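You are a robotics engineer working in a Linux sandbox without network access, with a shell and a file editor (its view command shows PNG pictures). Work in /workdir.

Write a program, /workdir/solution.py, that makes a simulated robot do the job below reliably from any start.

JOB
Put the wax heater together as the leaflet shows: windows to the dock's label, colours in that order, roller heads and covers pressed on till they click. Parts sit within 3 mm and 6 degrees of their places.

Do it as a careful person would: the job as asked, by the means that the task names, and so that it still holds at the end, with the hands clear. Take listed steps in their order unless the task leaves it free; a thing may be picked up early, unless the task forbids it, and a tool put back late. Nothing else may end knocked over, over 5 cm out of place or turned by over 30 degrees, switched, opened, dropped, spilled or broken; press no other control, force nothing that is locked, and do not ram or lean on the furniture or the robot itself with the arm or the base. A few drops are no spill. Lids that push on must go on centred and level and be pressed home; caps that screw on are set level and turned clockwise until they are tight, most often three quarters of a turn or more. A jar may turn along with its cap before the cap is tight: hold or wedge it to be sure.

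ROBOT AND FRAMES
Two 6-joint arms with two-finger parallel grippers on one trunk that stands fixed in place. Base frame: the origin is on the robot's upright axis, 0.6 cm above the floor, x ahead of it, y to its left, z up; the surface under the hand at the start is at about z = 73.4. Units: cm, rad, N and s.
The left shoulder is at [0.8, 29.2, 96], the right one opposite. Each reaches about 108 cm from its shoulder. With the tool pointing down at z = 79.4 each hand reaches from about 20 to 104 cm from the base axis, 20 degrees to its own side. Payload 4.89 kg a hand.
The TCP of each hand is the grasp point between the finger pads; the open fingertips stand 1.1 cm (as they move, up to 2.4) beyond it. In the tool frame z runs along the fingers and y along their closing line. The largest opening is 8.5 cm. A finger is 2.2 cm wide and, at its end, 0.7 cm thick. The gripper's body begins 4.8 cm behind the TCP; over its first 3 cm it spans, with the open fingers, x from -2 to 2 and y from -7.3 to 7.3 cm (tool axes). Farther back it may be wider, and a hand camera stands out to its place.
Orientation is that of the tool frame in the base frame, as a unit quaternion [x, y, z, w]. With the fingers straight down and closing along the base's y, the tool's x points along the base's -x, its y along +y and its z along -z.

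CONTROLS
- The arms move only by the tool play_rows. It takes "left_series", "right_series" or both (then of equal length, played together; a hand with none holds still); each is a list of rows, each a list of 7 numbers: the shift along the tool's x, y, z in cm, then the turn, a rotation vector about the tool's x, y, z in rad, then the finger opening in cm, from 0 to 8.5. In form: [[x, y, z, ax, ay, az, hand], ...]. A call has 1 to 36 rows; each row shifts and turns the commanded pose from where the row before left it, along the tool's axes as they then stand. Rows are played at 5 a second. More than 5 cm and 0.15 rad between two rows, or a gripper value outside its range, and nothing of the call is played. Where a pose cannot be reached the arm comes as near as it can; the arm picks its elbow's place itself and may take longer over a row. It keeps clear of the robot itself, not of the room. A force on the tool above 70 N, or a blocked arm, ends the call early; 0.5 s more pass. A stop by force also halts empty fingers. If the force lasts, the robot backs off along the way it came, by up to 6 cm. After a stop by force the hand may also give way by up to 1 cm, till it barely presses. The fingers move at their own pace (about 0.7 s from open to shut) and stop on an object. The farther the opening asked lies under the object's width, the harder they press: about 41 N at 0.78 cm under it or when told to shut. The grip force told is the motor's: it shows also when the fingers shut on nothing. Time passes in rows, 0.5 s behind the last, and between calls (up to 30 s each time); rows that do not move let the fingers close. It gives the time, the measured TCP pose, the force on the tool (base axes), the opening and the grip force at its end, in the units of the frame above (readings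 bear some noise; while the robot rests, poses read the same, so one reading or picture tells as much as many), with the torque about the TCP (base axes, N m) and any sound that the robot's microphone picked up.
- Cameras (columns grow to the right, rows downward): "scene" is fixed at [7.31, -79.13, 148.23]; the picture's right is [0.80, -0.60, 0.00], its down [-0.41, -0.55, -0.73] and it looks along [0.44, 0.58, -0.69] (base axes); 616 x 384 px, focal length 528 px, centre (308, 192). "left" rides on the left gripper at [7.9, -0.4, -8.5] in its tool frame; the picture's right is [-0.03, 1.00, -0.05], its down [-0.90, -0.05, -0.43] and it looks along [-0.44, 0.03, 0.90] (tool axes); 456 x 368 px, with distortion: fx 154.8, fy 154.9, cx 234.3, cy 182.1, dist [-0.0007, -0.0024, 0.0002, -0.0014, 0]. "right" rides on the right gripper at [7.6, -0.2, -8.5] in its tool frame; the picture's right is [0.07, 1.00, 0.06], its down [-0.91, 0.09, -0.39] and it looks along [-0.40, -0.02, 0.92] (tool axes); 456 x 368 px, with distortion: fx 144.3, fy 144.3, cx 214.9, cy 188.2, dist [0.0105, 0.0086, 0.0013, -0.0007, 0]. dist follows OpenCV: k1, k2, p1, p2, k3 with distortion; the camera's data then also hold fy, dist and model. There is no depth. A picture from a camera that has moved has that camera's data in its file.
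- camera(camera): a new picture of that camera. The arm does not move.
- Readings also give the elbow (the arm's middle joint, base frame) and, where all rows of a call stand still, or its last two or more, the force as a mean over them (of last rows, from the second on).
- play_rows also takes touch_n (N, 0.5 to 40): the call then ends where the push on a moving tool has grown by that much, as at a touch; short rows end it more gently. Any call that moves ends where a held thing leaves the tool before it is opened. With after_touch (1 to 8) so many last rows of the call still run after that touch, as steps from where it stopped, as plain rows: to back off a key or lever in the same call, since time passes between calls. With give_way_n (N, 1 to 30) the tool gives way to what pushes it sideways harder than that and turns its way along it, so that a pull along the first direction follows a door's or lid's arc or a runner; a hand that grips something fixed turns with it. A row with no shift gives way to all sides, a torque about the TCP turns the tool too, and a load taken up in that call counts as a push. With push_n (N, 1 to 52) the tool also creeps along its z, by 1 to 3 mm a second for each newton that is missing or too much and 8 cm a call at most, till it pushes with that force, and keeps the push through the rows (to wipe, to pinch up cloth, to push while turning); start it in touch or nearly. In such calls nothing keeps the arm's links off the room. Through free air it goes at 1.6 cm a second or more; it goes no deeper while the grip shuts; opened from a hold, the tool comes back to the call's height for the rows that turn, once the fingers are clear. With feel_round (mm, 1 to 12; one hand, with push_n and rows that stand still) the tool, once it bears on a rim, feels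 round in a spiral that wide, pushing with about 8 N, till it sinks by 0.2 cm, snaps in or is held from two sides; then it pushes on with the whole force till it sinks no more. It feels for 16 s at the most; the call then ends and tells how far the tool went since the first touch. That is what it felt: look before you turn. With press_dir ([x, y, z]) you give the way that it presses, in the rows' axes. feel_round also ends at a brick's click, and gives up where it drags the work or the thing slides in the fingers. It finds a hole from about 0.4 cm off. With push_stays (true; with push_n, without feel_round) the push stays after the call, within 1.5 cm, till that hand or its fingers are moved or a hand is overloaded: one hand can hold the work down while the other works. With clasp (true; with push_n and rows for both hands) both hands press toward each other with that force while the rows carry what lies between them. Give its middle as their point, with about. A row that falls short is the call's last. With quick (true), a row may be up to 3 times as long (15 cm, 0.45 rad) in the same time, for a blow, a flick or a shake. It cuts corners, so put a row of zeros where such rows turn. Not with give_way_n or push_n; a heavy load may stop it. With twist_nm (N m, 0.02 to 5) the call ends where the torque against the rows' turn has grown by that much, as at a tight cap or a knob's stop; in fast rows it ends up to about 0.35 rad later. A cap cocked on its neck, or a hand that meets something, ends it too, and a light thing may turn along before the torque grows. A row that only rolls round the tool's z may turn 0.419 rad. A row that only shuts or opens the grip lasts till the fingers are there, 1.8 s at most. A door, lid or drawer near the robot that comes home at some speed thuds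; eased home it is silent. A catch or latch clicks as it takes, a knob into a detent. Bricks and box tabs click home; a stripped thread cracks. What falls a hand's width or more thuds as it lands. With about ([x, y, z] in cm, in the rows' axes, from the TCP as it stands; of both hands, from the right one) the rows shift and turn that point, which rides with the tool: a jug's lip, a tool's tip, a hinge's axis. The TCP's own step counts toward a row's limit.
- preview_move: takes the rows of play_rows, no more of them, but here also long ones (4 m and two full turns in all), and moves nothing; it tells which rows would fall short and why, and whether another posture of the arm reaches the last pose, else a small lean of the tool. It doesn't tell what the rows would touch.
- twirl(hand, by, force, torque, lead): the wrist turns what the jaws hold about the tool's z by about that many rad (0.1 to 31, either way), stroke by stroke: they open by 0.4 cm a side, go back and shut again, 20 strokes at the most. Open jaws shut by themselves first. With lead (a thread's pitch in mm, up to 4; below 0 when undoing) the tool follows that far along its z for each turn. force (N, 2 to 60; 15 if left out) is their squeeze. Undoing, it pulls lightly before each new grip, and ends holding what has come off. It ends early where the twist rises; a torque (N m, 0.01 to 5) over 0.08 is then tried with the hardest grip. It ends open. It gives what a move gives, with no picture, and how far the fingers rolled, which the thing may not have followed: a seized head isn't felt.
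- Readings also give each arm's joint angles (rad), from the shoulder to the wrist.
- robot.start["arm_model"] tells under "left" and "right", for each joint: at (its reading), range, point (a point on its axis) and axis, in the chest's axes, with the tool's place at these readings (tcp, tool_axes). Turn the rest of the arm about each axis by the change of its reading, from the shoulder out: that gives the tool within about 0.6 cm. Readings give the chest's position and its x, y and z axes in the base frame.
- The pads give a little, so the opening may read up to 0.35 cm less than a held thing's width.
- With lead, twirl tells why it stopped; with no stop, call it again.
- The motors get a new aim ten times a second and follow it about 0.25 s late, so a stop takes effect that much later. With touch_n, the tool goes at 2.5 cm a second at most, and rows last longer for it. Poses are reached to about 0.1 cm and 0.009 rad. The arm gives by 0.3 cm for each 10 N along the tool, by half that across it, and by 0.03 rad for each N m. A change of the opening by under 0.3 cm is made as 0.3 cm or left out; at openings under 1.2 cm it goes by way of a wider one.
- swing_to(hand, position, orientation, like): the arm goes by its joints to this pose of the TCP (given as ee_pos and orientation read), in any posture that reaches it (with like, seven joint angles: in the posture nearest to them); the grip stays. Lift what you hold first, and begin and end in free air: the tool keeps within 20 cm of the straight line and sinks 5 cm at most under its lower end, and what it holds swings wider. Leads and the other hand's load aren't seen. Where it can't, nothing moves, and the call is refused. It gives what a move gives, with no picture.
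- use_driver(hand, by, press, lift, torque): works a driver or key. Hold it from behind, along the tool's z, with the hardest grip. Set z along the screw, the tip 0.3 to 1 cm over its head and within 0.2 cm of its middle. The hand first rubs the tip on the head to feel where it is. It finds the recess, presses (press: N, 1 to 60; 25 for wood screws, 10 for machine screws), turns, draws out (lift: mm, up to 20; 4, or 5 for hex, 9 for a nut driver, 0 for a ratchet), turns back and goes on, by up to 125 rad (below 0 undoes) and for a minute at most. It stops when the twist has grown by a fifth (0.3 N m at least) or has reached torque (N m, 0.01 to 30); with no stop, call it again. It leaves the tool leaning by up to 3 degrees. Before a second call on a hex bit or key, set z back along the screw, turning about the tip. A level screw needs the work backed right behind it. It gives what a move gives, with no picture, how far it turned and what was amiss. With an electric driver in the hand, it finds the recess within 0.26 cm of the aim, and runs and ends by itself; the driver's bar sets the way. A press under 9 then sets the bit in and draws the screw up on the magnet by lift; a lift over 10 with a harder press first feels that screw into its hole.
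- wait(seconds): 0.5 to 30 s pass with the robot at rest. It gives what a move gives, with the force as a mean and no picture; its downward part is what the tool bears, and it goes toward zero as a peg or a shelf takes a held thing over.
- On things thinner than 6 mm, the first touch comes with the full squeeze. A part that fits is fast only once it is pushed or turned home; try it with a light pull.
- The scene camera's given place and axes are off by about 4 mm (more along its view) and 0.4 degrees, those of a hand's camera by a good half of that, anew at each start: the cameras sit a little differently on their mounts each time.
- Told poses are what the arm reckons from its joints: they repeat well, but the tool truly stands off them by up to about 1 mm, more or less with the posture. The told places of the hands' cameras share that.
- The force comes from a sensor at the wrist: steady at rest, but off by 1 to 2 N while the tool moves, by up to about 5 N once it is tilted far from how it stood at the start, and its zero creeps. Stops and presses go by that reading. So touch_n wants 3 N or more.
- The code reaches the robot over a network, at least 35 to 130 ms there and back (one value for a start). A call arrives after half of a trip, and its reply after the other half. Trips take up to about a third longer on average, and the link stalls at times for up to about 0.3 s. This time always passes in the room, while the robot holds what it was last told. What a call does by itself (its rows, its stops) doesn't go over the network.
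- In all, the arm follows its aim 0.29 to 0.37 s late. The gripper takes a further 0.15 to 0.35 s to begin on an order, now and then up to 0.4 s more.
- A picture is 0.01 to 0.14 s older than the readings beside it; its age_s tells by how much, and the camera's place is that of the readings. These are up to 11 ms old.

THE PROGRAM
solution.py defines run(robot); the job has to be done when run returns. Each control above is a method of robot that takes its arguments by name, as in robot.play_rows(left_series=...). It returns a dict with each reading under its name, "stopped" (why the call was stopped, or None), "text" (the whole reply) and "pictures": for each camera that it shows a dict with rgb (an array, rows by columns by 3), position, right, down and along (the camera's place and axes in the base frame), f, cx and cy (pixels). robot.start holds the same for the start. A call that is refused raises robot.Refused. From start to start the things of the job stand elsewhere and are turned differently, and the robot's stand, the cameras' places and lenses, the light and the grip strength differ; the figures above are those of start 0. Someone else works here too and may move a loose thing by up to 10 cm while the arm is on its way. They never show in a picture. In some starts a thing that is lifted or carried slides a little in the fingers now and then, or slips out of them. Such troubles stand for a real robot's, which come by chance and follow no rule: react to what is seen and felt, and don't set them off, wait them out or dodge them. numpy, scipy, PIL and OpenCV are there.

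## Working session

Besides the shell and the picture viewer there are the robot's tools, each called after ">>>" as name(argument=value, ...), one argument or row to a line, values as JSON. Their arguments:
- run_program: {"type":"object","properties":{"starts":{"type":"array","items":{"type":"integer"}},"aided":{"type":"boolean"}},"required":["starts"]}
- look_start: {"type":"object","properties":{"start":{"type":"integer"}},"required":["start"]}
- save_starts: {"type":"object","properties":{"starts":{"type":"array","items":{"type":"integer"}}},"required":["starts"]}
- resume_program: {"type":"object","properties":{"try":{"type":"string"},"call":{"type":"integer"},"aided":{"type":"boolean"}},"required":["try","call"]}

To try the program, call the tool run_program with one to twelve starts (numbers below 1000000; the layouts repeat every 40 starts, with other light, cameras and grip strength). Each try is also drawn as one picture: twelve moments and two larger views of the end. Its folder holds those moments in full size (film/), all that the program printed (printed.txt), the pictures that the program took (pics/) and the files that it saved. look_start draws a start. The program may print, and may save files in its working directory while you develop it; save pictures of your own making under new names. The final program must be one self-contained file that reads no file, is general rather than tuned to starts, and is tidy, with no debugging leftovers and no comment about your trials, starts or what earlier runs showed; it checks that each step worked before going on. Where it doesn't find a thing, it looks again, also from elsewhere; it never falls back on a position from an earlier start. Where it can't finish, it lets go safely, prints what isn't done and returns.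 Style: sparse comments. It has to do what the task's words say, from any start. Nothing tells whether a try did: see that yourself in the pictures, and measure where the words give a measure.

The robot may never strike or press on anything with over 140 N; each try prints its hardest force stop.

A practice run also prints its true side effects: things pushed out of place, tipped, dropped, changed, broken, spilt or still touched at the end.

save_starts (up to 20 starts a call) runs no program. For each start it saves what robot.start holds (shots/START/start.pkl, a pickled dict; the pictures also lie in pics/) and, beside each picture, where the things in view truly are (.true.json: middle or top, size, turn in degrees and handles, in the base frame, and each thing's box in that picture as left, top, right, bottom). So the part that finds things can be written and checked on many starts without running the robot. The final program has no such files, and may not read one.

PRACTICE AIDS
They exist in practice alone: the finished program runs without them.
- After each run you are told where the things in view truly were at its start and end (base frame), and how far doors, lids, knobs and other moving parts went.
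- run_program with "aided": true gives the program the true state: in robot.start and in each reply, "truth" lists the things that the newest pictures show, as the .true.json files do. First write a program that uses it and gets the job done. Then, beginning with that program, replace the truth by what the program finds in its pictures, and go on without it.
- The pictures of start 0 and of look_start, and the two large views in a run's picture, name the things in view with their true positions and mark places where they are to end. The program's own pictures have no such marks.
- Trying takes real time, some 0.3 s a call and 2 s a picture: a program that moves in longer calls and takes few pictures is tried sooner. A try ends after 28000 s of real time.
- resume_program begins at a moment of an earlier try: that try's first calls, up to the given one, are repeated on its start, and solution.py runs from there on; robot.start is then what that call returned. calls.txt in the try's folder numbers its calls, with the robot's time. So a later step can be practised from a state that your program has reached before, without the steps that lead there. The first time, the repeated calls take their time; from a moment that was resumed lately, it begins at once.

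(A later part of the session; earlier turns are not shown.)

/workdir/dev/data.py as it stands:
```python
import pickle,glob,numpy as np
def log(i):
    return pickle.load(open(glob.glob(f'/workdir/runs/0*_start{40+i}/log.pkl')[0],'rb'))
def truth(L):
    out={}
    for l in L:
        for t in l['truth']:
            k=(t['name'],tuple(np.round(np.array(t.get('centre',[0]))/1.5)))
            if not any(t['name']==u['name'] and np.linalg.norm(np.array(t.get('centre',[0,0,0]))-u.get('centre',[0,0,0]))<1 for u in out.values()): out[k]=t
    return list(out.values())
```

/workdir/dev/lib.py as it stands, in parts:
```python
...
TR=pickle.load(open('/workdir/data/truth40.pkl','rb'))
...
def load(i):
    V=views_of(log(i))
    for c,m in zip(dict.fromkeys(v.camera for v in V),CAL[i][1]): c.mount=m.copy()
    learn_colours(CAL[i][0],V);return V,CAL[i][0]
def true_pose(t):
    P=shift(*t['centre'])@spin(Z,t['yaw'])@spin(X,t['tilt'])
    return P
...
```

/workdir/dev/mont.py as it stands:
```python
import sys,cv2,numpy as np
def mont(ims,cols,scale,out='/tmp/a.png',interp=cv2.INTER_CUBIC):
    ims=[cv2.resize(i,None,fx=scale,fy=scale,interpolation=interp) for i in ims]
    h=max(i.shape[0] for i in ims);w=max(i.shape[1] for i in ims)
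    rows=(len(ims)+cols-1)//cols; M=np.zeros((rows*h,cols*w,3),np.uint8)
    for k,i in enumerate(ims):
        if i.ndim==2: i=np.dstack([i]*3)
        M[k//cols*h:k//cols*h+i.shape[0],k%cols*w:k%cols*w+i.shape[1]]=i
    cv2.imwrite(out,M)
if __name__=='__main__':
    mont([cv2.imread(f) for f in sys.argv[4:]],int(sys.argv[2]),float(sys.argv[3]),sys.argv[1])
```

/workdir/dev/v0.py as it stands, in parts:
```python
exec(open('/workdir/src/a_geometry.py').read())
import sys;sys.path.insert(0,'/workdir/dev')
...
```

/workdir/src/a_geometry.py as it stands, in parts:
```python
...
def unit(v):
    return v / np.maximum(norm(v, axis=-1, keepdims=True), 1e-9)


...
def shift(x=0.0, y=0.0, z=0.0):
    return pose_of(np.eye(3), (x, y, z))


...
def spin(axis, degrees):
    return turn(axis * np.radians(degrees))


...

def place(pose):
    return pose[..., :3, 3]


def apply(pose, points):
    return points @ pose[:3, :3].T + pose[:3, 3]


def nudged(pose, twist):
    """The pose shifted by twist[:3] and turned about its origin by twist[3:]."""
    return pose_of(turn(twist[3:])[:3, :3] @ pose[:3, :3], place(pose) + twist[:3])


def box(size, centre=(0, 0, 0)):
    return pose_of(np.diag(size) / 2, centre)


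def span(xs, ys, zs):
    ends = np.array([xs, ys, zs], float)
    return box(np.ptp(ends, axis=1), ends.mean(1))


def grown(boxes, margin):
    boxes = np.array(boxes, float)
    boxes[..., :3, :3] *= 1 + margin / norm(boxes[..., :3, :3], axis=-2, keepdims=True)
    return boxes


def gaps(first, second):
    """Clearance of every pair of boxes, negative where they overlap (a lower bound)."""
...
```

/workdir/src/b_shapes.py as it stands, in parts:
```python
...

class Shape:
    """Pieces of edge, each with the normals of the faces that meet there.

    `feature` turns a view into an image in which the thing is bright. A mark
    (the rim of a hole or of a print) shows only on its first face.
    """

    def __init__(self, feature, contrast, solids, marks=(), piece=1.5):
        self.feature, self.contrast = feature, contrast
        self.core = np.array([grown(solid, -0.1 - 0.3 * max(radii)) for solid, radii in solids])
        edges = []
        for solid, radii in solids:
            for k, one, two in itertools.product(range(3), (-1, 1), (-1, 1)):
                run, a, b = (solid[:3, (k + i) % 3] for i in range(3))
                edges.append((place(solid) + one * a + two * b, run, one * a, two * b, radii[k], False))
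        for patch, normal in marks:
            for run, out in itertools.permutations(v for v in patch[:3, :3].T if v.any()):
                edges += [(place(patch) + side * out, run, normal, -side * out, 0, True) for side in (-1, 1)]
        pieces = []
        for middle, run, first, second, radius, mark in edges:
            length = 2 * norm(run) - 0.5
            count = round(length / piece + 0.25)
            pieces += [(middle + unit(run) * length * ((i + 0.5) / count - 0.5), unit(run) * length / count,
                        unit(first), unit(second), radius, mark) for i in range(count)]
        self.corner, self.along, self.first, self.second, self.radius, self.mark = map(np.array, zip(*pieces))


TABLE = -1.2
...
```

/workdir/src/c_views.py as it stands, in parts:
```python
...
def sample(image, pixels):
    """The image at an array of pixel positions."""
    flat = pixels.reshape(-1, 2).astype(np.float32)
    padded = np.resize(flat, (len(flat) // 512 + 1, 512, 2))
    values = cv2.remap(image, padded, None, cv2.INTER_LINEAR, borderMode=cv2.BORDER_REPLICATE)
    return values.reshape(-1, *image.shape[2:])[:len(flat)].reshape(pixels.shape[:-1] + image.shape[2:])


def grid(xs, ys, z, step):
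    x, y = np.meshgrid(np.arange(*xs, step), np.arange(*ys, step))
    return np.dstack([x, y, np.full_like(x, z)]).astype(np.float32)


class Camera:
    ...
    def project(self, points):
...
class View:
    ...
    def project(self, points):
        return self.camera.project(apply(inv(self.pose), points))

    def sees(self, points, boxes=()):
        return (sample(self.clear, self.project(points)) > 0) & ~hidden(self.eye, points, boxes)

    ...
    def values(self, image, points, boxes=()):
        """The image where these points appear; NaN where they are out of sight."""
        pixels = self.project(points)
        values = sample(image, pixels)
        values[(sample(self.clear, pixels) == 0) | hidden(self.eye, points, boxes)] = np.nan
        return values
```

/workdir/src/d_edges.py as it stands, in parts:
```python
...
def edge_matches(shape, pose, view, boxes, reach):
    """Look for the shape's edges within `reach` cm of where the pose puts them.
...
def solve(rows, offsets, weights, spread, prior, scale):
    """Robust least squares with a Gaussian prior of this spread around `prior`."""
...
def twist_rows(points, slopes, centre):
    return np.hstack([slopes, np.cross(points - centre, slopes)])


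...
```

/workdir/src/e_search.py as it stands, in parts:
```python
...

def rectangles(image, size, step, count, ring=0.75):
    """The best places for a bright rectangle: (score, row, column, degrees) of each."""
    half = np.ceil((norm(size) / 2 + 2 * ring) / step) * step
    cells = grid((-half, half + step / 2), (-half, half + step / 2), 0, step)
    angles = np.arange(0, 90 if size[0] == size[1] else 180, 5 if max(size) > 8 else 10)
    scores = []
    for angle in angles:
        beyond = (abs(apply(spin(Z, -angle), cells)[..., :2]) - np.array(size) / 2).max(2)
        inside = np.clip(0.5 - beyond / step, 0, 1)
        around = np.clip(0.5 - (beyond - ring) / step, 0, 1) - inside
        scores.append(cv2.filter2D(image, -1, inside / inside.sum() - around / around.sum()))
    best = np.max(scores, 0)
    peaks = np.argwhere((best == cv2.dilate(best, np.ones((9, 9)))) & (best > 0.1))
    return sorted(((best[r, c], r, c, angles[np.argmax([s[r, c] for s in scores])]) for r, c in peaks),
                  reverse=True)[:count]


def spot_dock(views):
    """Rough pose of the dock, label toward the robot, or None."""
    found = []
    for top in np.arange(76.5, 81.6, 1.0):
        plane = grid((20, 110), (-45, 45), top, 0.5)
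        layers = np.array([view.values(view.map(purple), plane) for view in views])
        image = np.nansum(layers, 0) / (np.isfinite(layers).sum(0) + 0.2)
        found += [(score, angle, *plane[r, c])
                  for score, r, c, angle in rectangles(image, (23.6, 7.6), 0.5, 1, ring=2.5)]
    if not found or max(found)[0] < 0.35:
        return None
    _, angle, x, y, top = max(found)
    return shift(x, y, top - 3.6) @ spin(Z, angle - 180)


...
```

View /tmp/m.png

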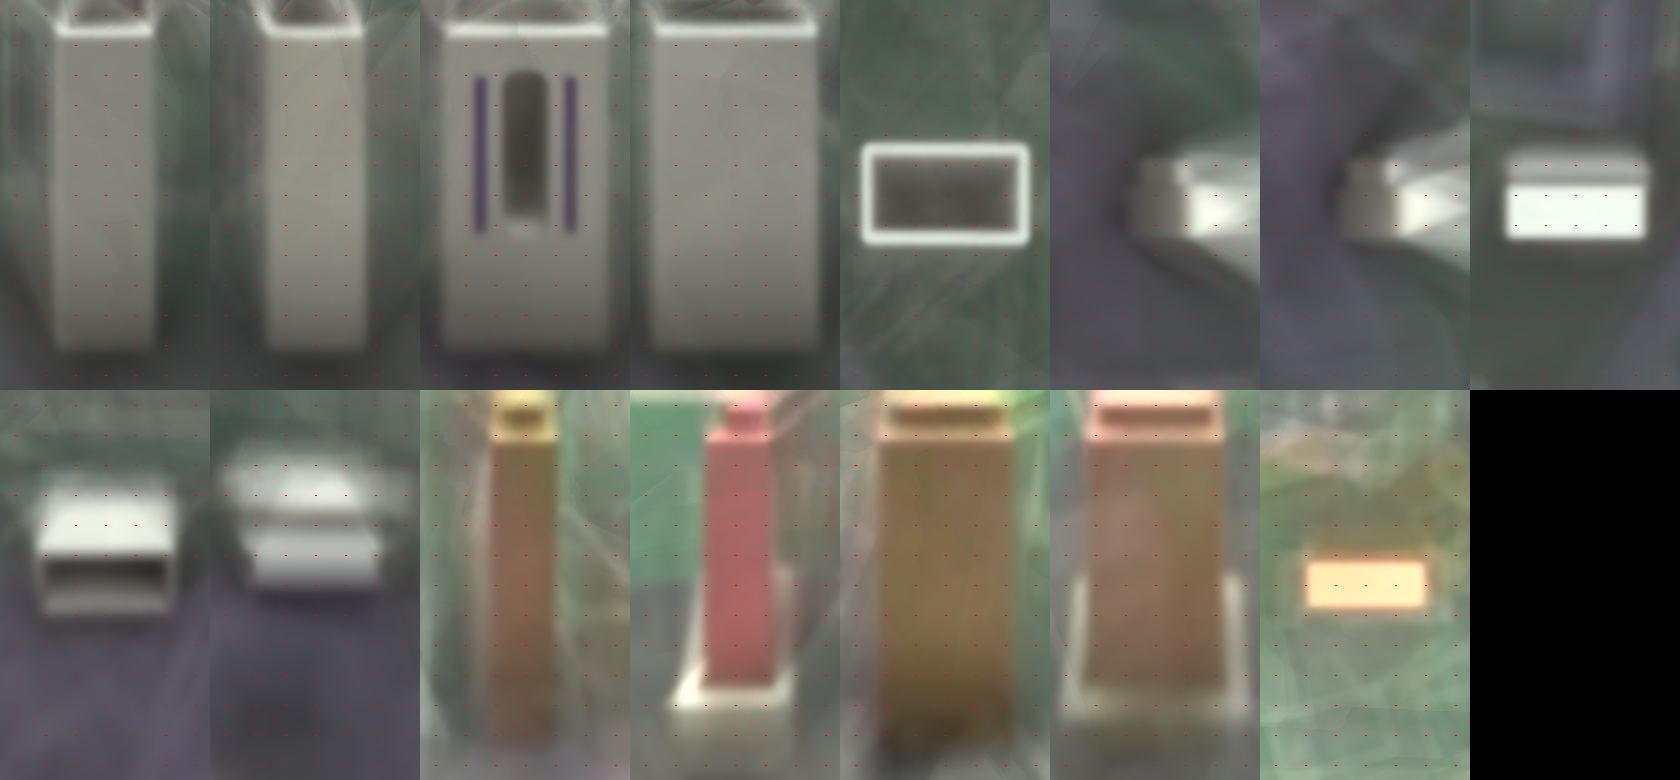

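```bash
cd /workdir && python3 - <<'E'
s=open('src/b_shapes.py').read()
s=s.replace('''class Shape:''','''def channels(view):
    """Red, green and blue, scaled so that the board reads 1."""
    return np.moveaxis(view.rgb / view.camera.board, 2, 0)


def white(view):
    return np.maximum(channels(view).min(0), 0.7)


def yellow(view):
    r, g, b = channels(view)
    return np.minimum(r, g) - b


def pink(view):
    r, g, b = channels(view)
    return np.maximum(r - g + (np.minimum(b, 2 * r - 1.5 * b) - g) / 2, 0)


def green(view):
    r, g, b = channels(view)
    mat = view.camera.mat / view.camera.board
    return np.maximum(g * mat[2] / mat[1] - b - 2 * np.maximum(r - g, 0), 0)


def sheen(view):
    """Clear plastic is lighter and bluer than both the board and the mat."""
    r, g, b = channels(view)
    mr, mg, mb = view.camera.mat / view.camera.board
    return np.minimum(3 * b - 2 * g + (g - r) * (1 - 3 * mb + 2 * mg) / max(mg - mr, 0.1), 2.2)


def bluish(view):
    r, g, b = (cv2.GaussianBlur(channel, (0, 0), 1.0) for channel in channels(view))
    mr, mg, mb = view.camera.mat / view.camera.board
    tint = b - g + (g - r) * (mg - mb) / max(mg - mr, 0.1)
    return np.minimum(0.3 + 12 * tint, 2.5 * (view.map(sheen) - 1))


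class Shape:''')
s+='''

class Kind:
    """A kind of part. `glow` is a feature and the values between which it starts to look like one."""

    def __init__(self, name, size, shape, glow, home):
        self.name, self.size, self.shape, self.glow, self.home = name, np.array(size), shape, glow, home
        self.box = box(size)


def cartridge(colour):
    solids = [(box((4.7, 2.3, 10.4), (0, 0, -0.4)), (0, 0, 0.25)), (box((4, 1.55, 0.8), (0, 0, 5.2)), (0, 0, 0))]
    return Kind(colour.__name__ + ' cartridge', (4.7, 2.3, 11.2), Shape(colour, 0.15, solids),
                (colour, 0.1, 0.4), 9.25)


HEATER = Kind('heater', (5.6, 3.4, 10.6),
              Shape(white, 0.25, [(box((5.6, 3.4, 10.6)), (0, 0, 0.3))],
                    [(box((4.9, 2.7, 0), (0, 0, 5.3)), Z), (box((1.5, 0, 5.5), (0, -1.7, 1.4)), -Y)]),
              (white, 1.2, 2.6), 6.55)
HEAD = Kind('roller head', (4.7, 2.3, 2.9),
            Shape(white, 0.25, [(box((4.7, 2.3, 1.8), (0, 0, -0.55)), (0, 0, 0.1)),
                                (box((4.5, 1.5, 1.8), (0, 0, 0.55)), (0.7, 0, 0))],
                  [(box((4.1, 1.7, 0), (0, 0, -1.45)), -Z)]),
            (white, 1.4, 2.6), 15.45)
COVER = Kind('cover', (5.6, 3.4, 5.6), Shape(sheen, 0.15, [(box((5.6, 3.4, 5.6)), (0.1, 0.1, 0.1))], piece=2.5),
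             (bluish, 0, 1), 14.65)
CARTRIDGES = [cartridge(colour) for colour in (yellow, pink, green)]

BOARD = span((-30, 30), (-21, 12), (-3, 0))
TABLE_TOP = span((-53, 120), (-24.8, 60), (-20, TABLE))
DOCK_BODY = box((23.6, 7.6, 3.6), (0, 0, 1.8))
STOPS = ([box((4.6, 9.6, 0.9), (x, 0, 0.45)) for x in (-9.1, 9.1)] + [box((25.6, 4.6, 0.9), (0, 0, 0.45))])
HOLDERS = [box(size, (24.5 + x, y + row, 1.1)) for row in (2, -7, -16) for size, x, y in (
    ((6.3, 0.6, 2.2), 0, -1.65), ((6.3, 0.6, 2.2), 0, 1.65), ((0.6, 3.9, 2.2), -2.85, 0), ((0.6, 3.9, 2.2), 2.85, 0))]
FIXTURES = np.array([TABLE_TOP, BOARD, DOCK_BODY, *STOPS, *HOLDERS])
SCREENS = np.array([DOCK_BODY] + [box((6.3, 3.9, 2.2), (24.5, row, 1.1)) for row in (2, -7, -16)])
'''
open('src/b_shapes.py','w').write(s)
E
cat >> src/d_edges.py <<'E'


def matches(shape, pose, views, boxes, reach):
    found = [edge_matches(shape, pose, view, boxes, reach) for view in views]
    return [np.concatenate(column) for column in zip(*found)]


def refine(shape, pose, views, boxes, freedom, reaches):
    """Move the pose onto the edges; the rows of `freedom` are the twists it may make."""
    moved = np.zeros(len(freedom))
    for reach in reaches:
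        points, slopes, offsets, strength, size, _ = matches(shape, pose, views, boxes, reach)
        rows = twist_rows(points, slopes, place(pose)) @ freedom.T
        scale = np.maximum(reach * norm(slopes, axis=1), 0.8)
        step = solve(rows, offsets, strength * size, np.ones(len(freedom)), -moved, scale)
        moved += step
        pose = nudged(pose, step @ freedom)
    return pose


def support(shape, pose, views, boxes):
    """The share of the shape's edges that the pictures show at this pose."""
    _, slopes, offsets, strength, size, _ = matches(shape, pose, views, boxes, 0.2)
    slack = 0.5 + 0.08 * norm(slopes, axis=1)
    return (strength * size * np.exp(-(offsets / slack) ** 2)).sum() / (size.sum() + 2)
E
cat >> src/e_search.py <<'E'


FLAT = np.diag([1, 1, 0, 0, 0, 0.3])[[0, 1, 5]]
FREE = np.diag([1, 1, 0.3, 0.05, 0.05, 0.3])
RESTS = (np.eye(4), spin(X, 90), spin(Y, 90))
FLIPS = (np.eye(4), spin(X, 180), spin(Y, 180), spin(Z, 180))


def nearest_views(views, pose, count=8):
    seeing = [view for view in views if view.sees(place(pose)[None])[0]]
    return sorted(seeing, key=lambda view: norm(view.eye - place(pose)))[:count]


def boxes_near(boxes, pose, radius):
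    return [solid for solid in boxes if norm(place(solid) - place(pose)) < radius + norm(solid[:3, :3])]


def guesses(kind, dock, views, boxes, area, count):
    """Resting poses at which the top face looks like this kind from all sides."""
    feature, low, high = kind.glow
    found = []
    for rest, level in itertools.product(RESTS, (0, TABLE)):
        size = (abs(rest[:3, :3]) @ kind.size).round(2)
        plane = grid(*area, level + size[2] - 0.05, 0.25)
        points = apply(dock.astype(np.float32), plane)
        total, weights = 0, 0.05
        for view in views:
            layer = np.clip((view.values(view.map(feature), points) - low) / (high - low), 0, 1)
            weight = np.minimum(30 / norm(points - view.eye, axis=2), 1) ** 4 * np.isfinite(layer)
            total, weights = total + weight * np.nan_to_num(layer), weights + weight
        band = 0.4 if kind is HEATER else 1.0
        for score, r, c, angle in rectangles(total / weights, size[:2], 0.25, 4 * count, band):
            x, y, _ = plane[r, c]
            off_board = max(abs(x) - 30, abs(y + 4.5) - 16.5)
            pose = dock @ shift(x, y, level + size[2] / 2) @ spin(Z, angle) @ rest
            if (off_board > 0 if level else off_board < 3) and gaps(pose @ kind.box, boxes).min() > -0.8:
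                found.append((score, pose))
    return sorted(found, key=lambda guess: -guess[0])[:count]


def settle(kind, pose, dock, views, boxes, reaches=(0.7, 0.5, 0.3, 0.2)):
    """Fit a part that rests flat, or leans if the pictures say so; gives support and pose."""
    shape = kind.shape
    leaning = refine(shape, pose, views, boxes, FREE, (*reaches, 0.15))
    axis = abs(leaning[2, :3]).argmax()
    flat = nudged(leaning, np.r_[0, 0, 0, turn_between(leaning[:3, axis] * np.sign(leaning[2, axis]), Z)])
    x, y, _ = place(inv(dock) @ flat)
    flat[2, 3] = dock[2, 3] + ground(x, y) + kind.size[axis] / 2
    flat = refine(shape, flat, views, boxes, FLAT, (0.3, 0.15))
    on_flat, on_lean = (support(shape, option, views, boxes) for option in (flat, leaning))
    slips = gaps(flat @ kind.box, dock @ FIXTURES).min() < -0.25
    return (on_lean, leaning) if slips or on_lean > 1.12 * on_flat else (on_flat, flat)


def ground(x, y):
    return 0.0 if abs(x) < 30 and -21 < y < 12 else TABLE


def search(kind, dock, views, others, area, count):
    """Up to `count` parts of a kind in an area of the dock's frame: (support, pose) of each."""
    screens = [*dock @ SCREENS, *others]
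    solid = [*dock @ FIXTURES[2:], *others]
    fits = []
    for glow, pose in guesses(kind, dock, views, solid, area, 4 + 4 * count):
        near, boxes = nearest_views(views, pose), boxes_near(screens, pose, 15)
        for flip in FLIPS[:1 if kind in (HEATER, COVER) else 2] if near else ():
            score, fit = settle(kind, pose @ flip, dock, near, boxes)
            fits.append((score, fit, glow))
    found = []
    for score, pose, glow in sorted(fits, key=lambda fit: -fit[0] - 0.3 * fit[2]):
        if len(found) < count and gaps(pose @ kind.box, solid).min() > -0.5:
            found.append((score, pose, glow))
            solid.append(pose @ kind.box)
    return found
E
python3 - <<'E'
s=open('/workdir/src/e_search.py').read()
s=s.replace("def rectangles(image, size, step, count, ring=0.75):","def rectangles(image, size, step, count, band, ring=0.75):")
s=s.replace("""- inside
        scores""","""- inside
        inside -= np.clip(0.5 - (beyond + band) / step, 0, 1)
        scores""").replace("0.5, 1, ring=2.5)","0.5, 1, 5.0, 2.5)").replace("(best > 0.1)","(best > 0.04)")
open('/workdir/src/e_search.py','w').write(s)
s=open('/workdir/src/a_geometry.py').read()
s=s.replace('''def place(pose):''','''def turn_between(a, b):
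    return unit(np.cross(a, b)) * np.arctan2(norm(np.cross(a, b)), a @ b)


def place(pose):''')
open('/workdir/src/a_geometry.py','w').write(s)
E
cat >> dev/lib.py <<'E'
NAMES={HEATER:'cartridge heater',HEAD:'roller head',COVER:'dust cover',**{k:k.name.replace(' ',' wax ') for k in CARTRIDGES}}
def pmap(f,a):
    import multiprocessing as mp
    cv2.setNumThreads(0)
    with mp.get_context('fork').Pool(2) as p: return p.map(f,a,1)
E
cat > dev/t_search.py <<'E'
import os;os.environ['OPENBLAS_NUM_THREADS']='1'
exec(open('/workdir/dev/lib.py').read())
def one(i):
    V,d=load(i);O=[];t0=time.time();R=[]
    for k in (HEATER,*CARTRIDGES,HEAD,COVER):
        T=[true_pose(t) for t in TR[i] if t['name']==NAMES[k]];n=len(T)
        F=search(k,d,V,O,((-50,50),(-28,18)),n+1)
        for j,(s,p,g) in enumerate(F):
            t=min(T,key=lambda t:norm(place(t)-place(p)));e=place(p)-place(t);E=(inv(t)@p)[:3,:3]
            R.append((i,k.name,j<n,s,g,e,np.degrees(np.arccos(abs(E).max(1).min())),E[2,2],place(inv(d)@p),p))
            if j<n:O.append(p@k.box)
    return R,time.time()-t0
A=pmap(one,[int(a) for a in sys.argv[1:]] or range(40));R=sum([a[0] for a in A],[]);print('time',np.mean([a[1] for a in A]));pickle.dump(R,open('/tmp/R.pkl','wb'))
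for k in NAMES:
    G=[r for r in R if r[1]==k.name and norm(r[5])<1];B=[r for r in R if r[1]==k.name and norm(r[5])>=1]
    print(k.name,len(G),'score',np.percentile([r[3] for r in G],[0,5,50]),'glow',np.percentile([r[4] for r in G],[0,5,50]),'false',np.sort([r[3] for r in B])[-4:],np.sort([r[4] for r in B])[-4:],'err',np.std([r[5] for r in G],0),np.median([r[6] for r in G]).round(1))
    for r in R:
        if r[1]==k.name and r[2] and (norm(r[5])>.25 or r[6]>3 or (r[7]<0 and k not in(HEATER,COVER))): print('   ',r[0],np.array(r[3:5]),r[5],np.array(r[6:8]),r[8])
E
time python3 dev/t_search.py
```

```text
time 14.265661323070526
heater 120 score [0.54 0.56 0.71] glow [0.44 0.47 0.57] false [0.46 0.46 0.47 0.5 ] [0.3  0.3  0.39 0.42] err [0.04 0.05 0.05] 0.3
    27 [0.79 0.66] [ 0.05 -0.05 -0.07] [10.95  0.19] [-37.66  -3.6    1.6 ]
roller head 120 score [0.49 0.51 0.59] glow [0.33 0.45 0.61] false [0.41 0.41 0.41 0.42] [0.37 0.39 0.39 0.45] err [0.07 0.06 0.05] 0.5
    0 [0.72 0.58] [0.04 0.02 0.06] [3.71 1.  ] [-27.83 -16.46   1.25]
    3 [0.59 0.57] [-0.3  -0.27  0.18] [36.12 -0.81] [-10.22   9.22   1.36]
    7 [0.59 0.67] [-0.21  0.2   0.07] [36.08 -0.81] [7.24 9.86 1.24]
    10 [0.59 0.54] [-0.05 -0.01  0.03] [4.3 1. ] [-29.61 -10.5    1.25]
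    17 [0.66 0.65] [-0.04  0.06  0.13] [4.17 1.  ] [-21.04   7.98   1.25]
    19 [0.57 0.42] [-0.   -0.06  0.05] [5.99 0.99] [-29.34 -24.03   0.26]
cover 118 score [0.32 0.39 0.5 ] glow [0.25 0.32 0.51] false [0.39 0.39 0.39 0.45] [0.36 0.37 0.37 0.56] err [0.12 0.09 0.13] 0.5
    2 [0.36 0.38] [ 0.3   0.16 -0.13] [ 1.89 -0.03] [21.31  9.72  1.7 ]
    6 [0.38 0.56] [ 8.85 -1.65 -0.15] [3.27 0.06] [ 5.48 17.9   1.6 ]
    8 [0.51 0.32] [ 0.2   0.01 -0.11] [5.22 1.  ] [9.05 8.73 1.52]
    12 [0.52 0.55] [-0.03 -0.07 -0.14] [11.05  0.04] [ 31.14 -19.71   1.4 ]
    13 [0.46 0.4 ] [ 0.23  0.18 -0.42] [7.54 0.99] [-7.37  8.3   1.32]
    14 [0.51 0.56] [ 0.07 -0.03 -0.03] [ 4.72 -1.  ] [ 32.76 -17.17   1.21]
    16 [0.52 0.51] [ 0.03 -0.09 -0.28] [1.75 1.  ] [4.5  8.38 1.46]
    16 [0.32 0.34] [-0.03 -0.51 -0.25] [8.3  0.02] [14.02 11.88  1.5 ]
    19 [0.51 0.64] [ 0.05 -0.08 -0.15] [8.05 0.03] [ 33.09 -16.02   1.06]
    20 [0.45 0.21] [7.19 0.43 0.46] [39.37  0.21] [10.67 16.96  2.19]
    21 [0.34 0.35] [ 0.28  0.   -0.11] [ 1.08 -0.02] [16.1   5.71  1.7 ]
    23 [0.42 0.42] [-0.26 -0.07 -0.07] [ 0.56 -0.01] [28.36  9.44  1.7 ]
    24 [0.49 0.39] [ 0.09  0.11 -0.19] [ 5.25 -1.  ] [10.3   8.42  1.52]
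    25 [0.5  0.39] [ 0.53  0.07 -0.59] [10.32  0.98] [5.72 9.45 1.14]
    26 [0.55 0.6 ] [ 0.12 -0.02 -0.28] [ 9.46 -0.04] [32.52  3.51  1.03]
    28 [0.45 0.49] [-0.1  -0.23 -0.15] [ 0.99 -0.02] [14.05 10.93  1.7 ]
    31 [0.51 0.59] [ 0.14 -0.33 -0.8 ] [14.51 -0.97] [ 32.52 -13.1    0.46]
    33 [0.4  0.25] [ 0.44 -0.21  0.1 ] [ 7.41 -0.05] [17.87  2.31  1.8 ]
    35 [0.53 0.52] [ 0.09 -0.19 -0.14] [10.02 -1.  ] [34.33  2.06  0.92]
    37 [0.26 0.25] [  7.7  -10.26  -0.04] [10.29 -0.18] [12.94 17.42  1.6 ]
    38 [0.48 0.54] [-0.1  -0.18 -0.14] [ 5.79 -0.01] [ 33.04 -12.09   1.13]
    39 [0.45 0.5 ] [ 0.21 -0.07 -0.27] [ 1.2 -0. ] [33.63  4.67  0.33]
yellow cartridge 40 score [0.52 0.53 0.65] glow [0.37 0.43 0.52] false [0.39 0.4  0.4  0.4 ] [0.37 0.4  0.41 0.52] err [0.06 0.06 0.37] 0.8
    0 [0.55 0.59] [ 0.06 -0.11 -0.64] [ 1.02 -1.  ] [ 28.39 -12.89   5.06]
    1 [0.66 0.56] [-0.02  0.06 -0.76] [ 0.68 -1.  ] [24.53  2.01  4.86]
    2 [0.55 0.55] [ 0.02  0.05 -0.08] [ 0.69 -1.  ] [38.53 -3.08 -0.05]
    3 [0.68 0.52] [-0.06 -0.01 -0.67] [ 1.02 -1.  ] [33.76 -3.6   3.81]
    4 [0.6  0.43] [ 0.06  0.04 -0.78] [ 0.49 -1.  ] [34.21 -6.92  3.66]
    5 [0.7  0.49] [-0.02  0.04 -0.82] [ 0.35 -1.  ] [34.39 -4.19  3.65]
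    6 [0.79 0.54] [ 0.05 -0.09 -0.79] [ 0.86 -1.  ] [29.24 -8.33  4.86]
    7 [0.52 0.44] [ 0.09  0.05 -0.74] [ 1.75 -1.  ] [34.28 -6.96  3.72]
    8 [0.65 0.37] [ 0.1   0.   -0.52] [ 1.65 -1.  ] [34.48 -5.67  3.81]
    10 [0.62 0.57] [-0.04  0.04 -0.27] [ 0.93 -1.  ] [16.16  0.39  5.35]
    11 [0.64 0.63] [-0.01  0.07  0.04] [ 0.24 -1.  ] [39.3  -2.77 -0.05]
    12 [0.68 0.62] [ 0.06 -0.06 -0.69] [ 0.65 -1.  ] [34.23 -9.88  3.75]
    14 [0.67 0.51] [-0.02 -0.04 -0.71] [ 0.51 -1.  ] [29.64 -1.89  4.93]
    15 [0.6  0.52] [-0.08  0.   -0.73] [ 0.52 -1.  ] [33.51 -1.51  3.62]
    16 [0.72 0.45] [-0.02 -0.02 -0.87] [ 1.45 -1.  ] [32.92 -6.57  3.58]
    17 [0.72 0.5 ] [-0.06 -0.01 -0.69] [ 0.61 -1.  ] [ 28.63 -11.7    4.93]
    18 [0.66 0.51] [-0.07  0.03  0.14] [ 3.26 -1.  ] [ 40.6  -11.12   0.18]
    19 [0.71 0.52] [ 0.04 -0.01 -0.76] [ 1.35 -1.  ] [32.35 -2.64  3.65]
    20 [0.73 0.52] [ 0.02  0.   -0.69] [ 2.1 -1. ] [ 34.29 -10.38   3.74]
    21 [0.64 0.51] [-0.05  0.09  0.18] [ 3.53 -1.  ] [39.14 -8.36  0.18]
    22 [0.69 0.5 ] [-0.05 -0.09 -0.75] [ 0.25 -1.  ] [26.72 -2.69  4.91]
    23 [0.58 0.55] [-0.09  0.04  0.21] [3.08 1.  ] [36.92  1.38  0.18]
    24 [0.65 0.47] [ 0.1  -0.07 -0.85] [ 0.76 -1.  ] [33.46 -9.65  3.56]
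    25 [0.61 0.57] [-0.03  0.03  0.13] [ 3.32 -1.  ] [39.07 -6.62  0.15]
    26 [0.59 0.46] [ 0.05  0.12 -0.8 ] [ 1.25 -1.  ] [24.44 -6.98  4.91]
    27 [0.52 0.58] [-0.   -0.02 -0.02] [ 0.48 -1.  ] [38.49 -0.76 -0.05]
    28 [0.71 0.55] [-0.07  0.03 -0.92] [ 0.61 -1.  ] [33.09  0.2   3.62]
    29 [0.55 0.49] [-0.1   0.03 -0.82] [ 0.77 -1.  ] [33.31 -0.8   3.65]
    30 [0.73 0.44] [ 0.07  0.06 -0.82] [ 0.52 -1.  ] [34.13 -6.78  3.62]
    31 [0.65 0.56] [ 0.   -0.01 -0.75] [ 1.46 -1.  ] [34.23 -2.65  3.71]
    32 [0.7 0.6] [-0.08 -0.11 -0.44] [ 1.05 -1.  ] [24.55  1.98  5.25]
    33 [0.72 0.53] [ 0.08 -0.06 -0.78] [ 0.78 -1.  ] [33.39 -2.22  3.63]
    34 [0.73 0.55] [-0.15 -0.16 -0.61] [ 0.65 -1.  ] [24.56 -7.02  5.03]
    35 [0.54 0.47] [0.05 0.03 0.25] [ 1.22 -1.  ] [ 40.31 -12.41   0.21]
    36 [0.67 0.52] [-0.1  -0.08 -0.64] [ 0.45 -1.  ] [ 20.17 -12.28   5.04]
    37 [0.53 0.47] [-0.03 -0.11 -0.43] [ 3.91 -1.  ] [33.03 -5.77  4.  ]
    38 [0.58 0.53] [-0.04  0.04 -0.7 ] [ 0.47 -1.  ] [24.51 -7.03  4.97]
    39 [0.71 0.53] [ 0.1  -0.01 -0.8 ] [ 0.75 -1.  ] [32.83 -3.26  3.69]
pink cartridge 40 score [0.48 0.53 0.69] glow [0.36 0.46 0.6 ] false [0.18 0.18 0.2  0.2 ] [0.43 0.43 0.43 0.45] err [0.05 0.05 0.31] 1.1
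    0 [0.69 0.67] [-0.06  0.01 -0.43] [ 1.97 -1.  ] [24.46  1.97  5.26]
    1 [0.66 0.5 ] [-0.06  0.03 -0.74] [ 1.46 -1.  ] [26.35 -2.67  4.87]
    2 [0.66 0.65] [-0.07  0.08 -0.08] [ 0.45 -1.  ] [37.    2.51 -0.05]
    4 [0.71 0.68] [-0.07  0.01 -0.39] [ 1.52 -1.  ] [24.48  2.    5.25]
    5 [0.75 0.61] [ 0.07 -0.09 -0.89] [ 2.32 -1.  ] [24.56  2.04  4.78]
    6 [0.6  0.48] [ 0.01  0.04 -0.84] [ 2.08 -1.  ] [29.16  2.64  4.81]
    7 [0.56 0.59] [ 0.09  0.13 -0.08] [ 4.2 -1. ] [37.7   3.6  -0.12]
    8 [0.58 0.64] [-0.03  0.03 -0.15] [ 3.73 -1.  ] [24.47  1.97  5.37]
    9 [0.74 0.63] [-0.02 -0.03 -0.35] [ 1.21 -1.  ] [24.51  1.98  5.26]
    10 [0.55 0.53] [-0.05  0.1  -0.84] [ 2.59 -1.  ] [26.39 -2.74  4.79]
    11 [0.68 0.71] [ 0.01  0.11 -0.37] [ 2.91 -1.  ] [24.46  1.97  5.24]
    13 [0.73 0.69] [-0.02  0.   -0.46] [ 0.56 -1.  ] [24.52  1.98  5.18]
    14 [0.67 0.73] [ 0.04 -0.05 -0.45] [ 0.7 -1. ] [24.57  2.02  5.19]
    15 [0.76 0.73] [-0.07 -0.03 -0.32] [ 0.51 -1.  ] [24.51  1.98  5.23]
    16 [0.73 0.51] [-0.02  0.03 -0.7 ] [ 0.75 -1.  ] [ 18.75 -10.06   4.95]
    17 [0.74 0.61] [ 0.03  0.03 -0.79] [ 1.1 -1. ] [13.12  8.02  4.83]
    18 [0.71 0.6 ] [ 0.03 -0.01 -0.41] [ 1.53 -1.  ] [24.51  2.02  5.23]
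    19 [0.66 0.52] [ 0.02 -0.02 -0.66] [ 3.22 -1.  ] [ 8.97 10.85  4.95]
    20 [0.65 0.7 ] [-0.01 -0.    0.02] [ 9.4  -0.99] [38.92  1.72  1.15]
    21 [0.71 0.47] [-0.01 -0.04 -0.89] [ 0.93 -1.  ] [22.41 -1.76  4.82]
    22 [0.53 0.5 ] [ 0.1  -0.04 -0.85] [ 1.06 -1.  ] [32.15  2.9   3.61]
    23 [0.69 0.63] [-0.06 -0.04 -0.48] [ 0.83 -1.  ] [24.5   2.01  5.2 ]
    26 [0.73 0.51] [ 0.01  0.09 -0.86] [ 1.36 -1.  ] [22.65 -2.65  4.84]
    27 [0.59 0.55] [-0.01 -0.06 -0.86] [ 1.08 -1.  ] [25.13  8.33  4.81]
    28 [0.81 0.51] [-0.01 -0.01 -0.87] [ 0.94 -1.  ] [12.74 -7.44  4.88]
    29 [0.74 0.36] [-0.03 -0.02 -0.75] [ 0.61 -1.  ] [25.35 -2.09  4.92]
    30 [0.59 0.68] [-0.01 -0.03  0.01] [ 0.33 -1.  ] [39.42  6.63 -0.05]
    31 [0.78 0.72] [-0.02  0.04 -0.42] [ 0.84 -1.  ] [24.53  2.    5.23]
    32 [0.7  0.56] [ 0.03 -0.02 -0.78] [ 2.35 -1.  ] [ 28.93 -12.11   4.91]
    33 [0.64 0.45] [ 0.15 -0.05 -0.83] [ 0.64 -1.  ] [24.62  2.02  4.78]
    34 [0.69 0.67] [-0.11 -0.05 -0.41] [ 1.28 -1.  ] [24.51  2.    5.24]
    35 [0.72 0.53] [ 0.   -0.04 -0.82] [ 0.6 -1. ] [14.5   7.86  4.84]
    36 [0.55 0.6 ] [-0.11 -0.03 -0.13] [ 0.21 -1.  ] [39.29 -3.03 -0.05]
    37 [0.71 0.68] [ 0.05 -0.1  -0.47] [ 1.1 -1. ] [24.52  1.99  5.17]
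    38 [0.48 0.53] [-0.07  0.01 -0.65] [ 2.19 -1.  ] [33.06  1.66  3.82]
    39 [0.74 0.49] [ 0.07  0.02 -0.84] [ 0.39 -1.  ] [ 15.82 -13.16   4.86]
green cartridge 39 score [0.35 0.39 0.48] glow [0.2  0.31 0.5 ] false [0.12 0.13 0.15 0.22] [0.19 0.21 0.25 0.27] err [0.09 0.1  0.29] 1.6
    0 [0.4  0.49] [ 0.26 -0.28 -0.52] [ 3.44 -1.  ] [ 24.75 -15.74   5.18]
    1 [0.43 0.2 ] [-0.02  0.03 -0.65] [ 1.98 -1.  ] [ 32.74 -16.96   3.77]
    3 [0.52 0.39] [ 0.02  0.01 -0.74] [ 1.06 -1.  ] [33.48  5.2   3.73]
    6 [0.58 0.63] [-0.07 -0.03 -0.65] [ 0.94 -1.  ] [ 24.51 -16.04   5.  ]
    7 [0.22 0.27] [-1.    2.79  2.22] [ 7.27 -0.99] [ 31.03 -16.61   6.68]
    8 [0.46 0.45] [-0.01 -0.04 -0.65] [ 0.61 -1.  ] [33.93  1.4   3.67]
    9 [0.63 0.5 ] [ 0.02 -0.02 -0.57] [ 1.43 -1.  ] [13.49 -7.98  5.04]
    10 [0.46 0.5 ] [-0.17  0.32 -0.27] [ 3.64 -1.  ] [24.24  1.88  5.36]
    11 [0.47 0.22] [-0.01 -0.06 -0.79] [ 0.34 -1.  ] [ 33.97 -16.91   3.62]
    12 [0.45 0.49] [ 0.12  0.02 -0.48] [ 1.42 -1.  ] [13.95  8.01  5.16]
    13 [0.63 0.44] [ 0.04  0.01 -0.52] [ 0.7 -1. ] [ 11.82 -15.49   5.12]
    14 [0.59 0.52] [-0.02  0.06 -0.63] [ 0.5 -1. ] [  9.85 -19.09   5.  ]
    15 [0.45 0.41] [ 0.   -0.1  -0.25] [ 2.35 -1.  ] [17.69  5.66  5.3 ]
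    16 [0.53 0.52] [-0.12  0.08 -0.05] [ 3.32 -1.  ] [24.38  1.93  5.6 ]
    17 [0.52 0.48] [-0.01 -0.22 -0.51] [ 1.61 -1.  ] [24.73  2.07  5.11]
    19 [0.55 0.51] [ 0.09 -0.04 -0.73] [ 1.69 -1.  ] [21.6  -2.65  4.88]
    20 [0.53 0.53] [ 0.02 -0.03 -0.58] [ 3.67 -1.  ] [ 9.65 -8.91  5.05]
    21 [0.47 0.6 ] [ 0.1  -0.12 -0.12] [ 7.32 -1.  ] [ 40.82 -19.76  -0.11]
    22 [0.48 0.59] [ 0.03 -0.06 -0.74] [ 1.55 -1.  ] [2.6  7.75 4.92]
    23 [0.37 0.44] [-0.02  0.09  0.38] [3.71 1.  ] [ 36.7  -15.35   0.35]
    24 [0.35 0.38] [ 0.16 -0.04 -0.66] [ 1.97 -1.  ] [23.51  6.8   4.95]
    26 [0.46 0.49] [ 0.02 -0.01 -0.73] [ 3.89 -1.  ] [29.75 10.55  4.97]
    27 [0.57 0.51] [-0.04 -0.11 -0.46] [ 0.75 -1.  ] [24.63  2.01  5.21]
    28 [0.6  0.55] [-0.08 -0.01 -0.47] [ 1.63 -1.  ] [24.53  1.99  5.28]
    30 [0.62 0.66] [-0.02  0.   -0.56] [ 0.3 -1. ] [  6.91 -19.65   5.08]
    31 [0.5  0.55] [ 0.1  -0.09 -0.87] [ 2.41 -1.  ] [ 31.81 -21.01   3.58]
    32 [0.56 0.66] [ 0.08 -0.07  0.08] [5.51 1.  ] [ 38.31 -12.65   0.07]
    35 [0.53 0.5 ] [ 0.11 -0.21 -0.49] [ 3.51 -1.  ] [24.66  2.08  5.17]
    36 [0.61 0.51] [-0.15  0.01 -0.65] [ 0.63 -1.  ] [24.45 -7.    5.03]
    37 [0.41 0.5 ] [-0.01  0.04 -0.43] [ 3.71 -1.  ] [16.75  9.49  5.21]
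    38 [0.47 0.5 ] [-0.05 -0.16 -0.45] [ 1.83 -1.  ] [18.3  -6.91  5.21]
    39 [0.6  0.57] [ 0.07 -0.07 -0.55] [ 1.82 -1.  ] [24.62  2.04  5.15]
real	4m52.311s
user	9m20.323s
sys	0m3.304s
```

```bash
cd /workdir && cat > /tmp/t2.py <<'E'
exec(open('/workdir/dev/lib.py').read())
from collections import defaultdict
S=defaultdict(list);ims=[]
N={(0,1):'side',(0,-1):'side',(1,1):'up',(1,-1):'floor',(2,1):'closed',(2,-1):'open'}
for i in range(40):
    V,d=load(i)
    for t in TR[i]:
        if t['name']!='dust cover' or t['tilt']!=90:continue
        T=true_pose(t);B=T@COVER.box;q=place(inv(d)@T)
        if abs(q[0])>20 or not -17<q[1]<-9:continue
        for v in nearest_views(V,T,5):
            c=v.project(apply(B,CUBE));lo=c.min(0).astype(int)-5;hi=c.max(0).astype(int)+6
            if not v.sees(apply(grown(B,1),CUBE)).all() or lo.min()<0:continue
            px=grid((lo[0],hi[0]),(lo[1],hi[1]),0,1.)[...,:2];r=cv2.undistortPoints(((px-v.camera.centre)/v.camera.focal).reshape(-1,1,2),np.eye(3),v.camera.dist).reshape(px.shape)
            e=apply(inv(B),v.eye);ray=apply(inv(B)@v.pose,np.dstack([r,r[...,0]*0+1]))-e
            a,b=(-1-e)/ray,(1-e)/ray;en,lv=np.minimum(a,b),np.maximum(a,b);hit=en.max(2)<lv.min(2)
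            n=sample(v.rgb/v.camera.board,px);bg=np.median(n[~hit],0);ia,ib=en.argmax(2),lv.argmin(2)
            sa=-np.sign(np.take_along_axis(ray,ia[...,None],2)[...,0]);sb=np.sign(np.take_along_axis(ray,ib[...,None],2)[...,0])
            for A in N:
                for Bk in N:
                    m=cv2.erode((hit&(ia==A[0])&(sa==A[1])&(ib==Bk[0])&(sb==Bk[1])).astype('u1'),np.ones((3,3)))>0
                    if m.sum()>15:S[N[A],N[Bk]].append(np.median(n[m],0)-bg)
            if norm(v.eye-place(T))<28 and len(ims)<24:
                im=cv2.resize(((n-bg+.3)*200).clip(0,255).astype('u1')[...,::-1],(220,220),interpolation=cv2.INTER_CUBIC)
                for p in c[CUBE[:,2]<0]:cv2.circle(im,tuple(((p-lo+.5)/(hi-lo)*220).astype(int).tolist()),2,(0,0,255),-1)
                ims.append(im)
for k,a in sorted(S.items()):a=np.array(a);print(k,len(a),np.median(a,0),'b',np.percentile(a[:,2],[10,90]),'b-g',np.percentile(a[:,2]-a[:,1],[10,50,90])*10)
mont(ims,8,1,'/tmp/m.png')
E
python3 /tmp/t2.py
```

```text
('closed', 'floor') 23 [-0.05 -0.08 -0.01] b [-0.11  0.18] b-g [0.28 0.66 0.99]
('closed', 'side') 8 [-0.03 -0.09 -0.02] b [-0.12  0.06] b-g [0.54 0.69 1.17]
('open', 'floor') 33 [0.17 0.14 0.18] b [0.11 0.3 ] b-g [0.07 0.24 0.39]
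('open', 'side') 19 [ 0.04 -0.01  0.05] b [-0.07  0.19] b-g [0.4  0.58 0.68]
('side', 'closed') 15 [-0.04 -0.07  0.01] b [-0.12  0.1 ] b-g [0.42 0.71 1.06]
('side', 'floor') 46 [-0.08 -0.1  -0.03] b [-0.19  0.16] b-g [0.34 0.62 0.99]
('side', 'open') 6 [-0.04 -0.08 -0.  ] b [-0.17  0.1 ] b-g [0.48 0.74 1.03]
('up', 'closed') 43 [0.28 0.23 0.32] b [0.19 0.57] b-g [0.67 0.9  1.1 ]
('up', 'floor') 79 [0.43 0.38 0.47] b [0.35 0.7 ] b-g [0.72 0.91 1.15]
('up', 'open') 31 [0.33 0.3  0.36] b [0.26 0.51] b-g [0.43 0.63 0.83]
('up', 'side') 75 [0.26 0.23 0.31] b [0.16 0.48] b-g [0.41 0.75 1.06]
```

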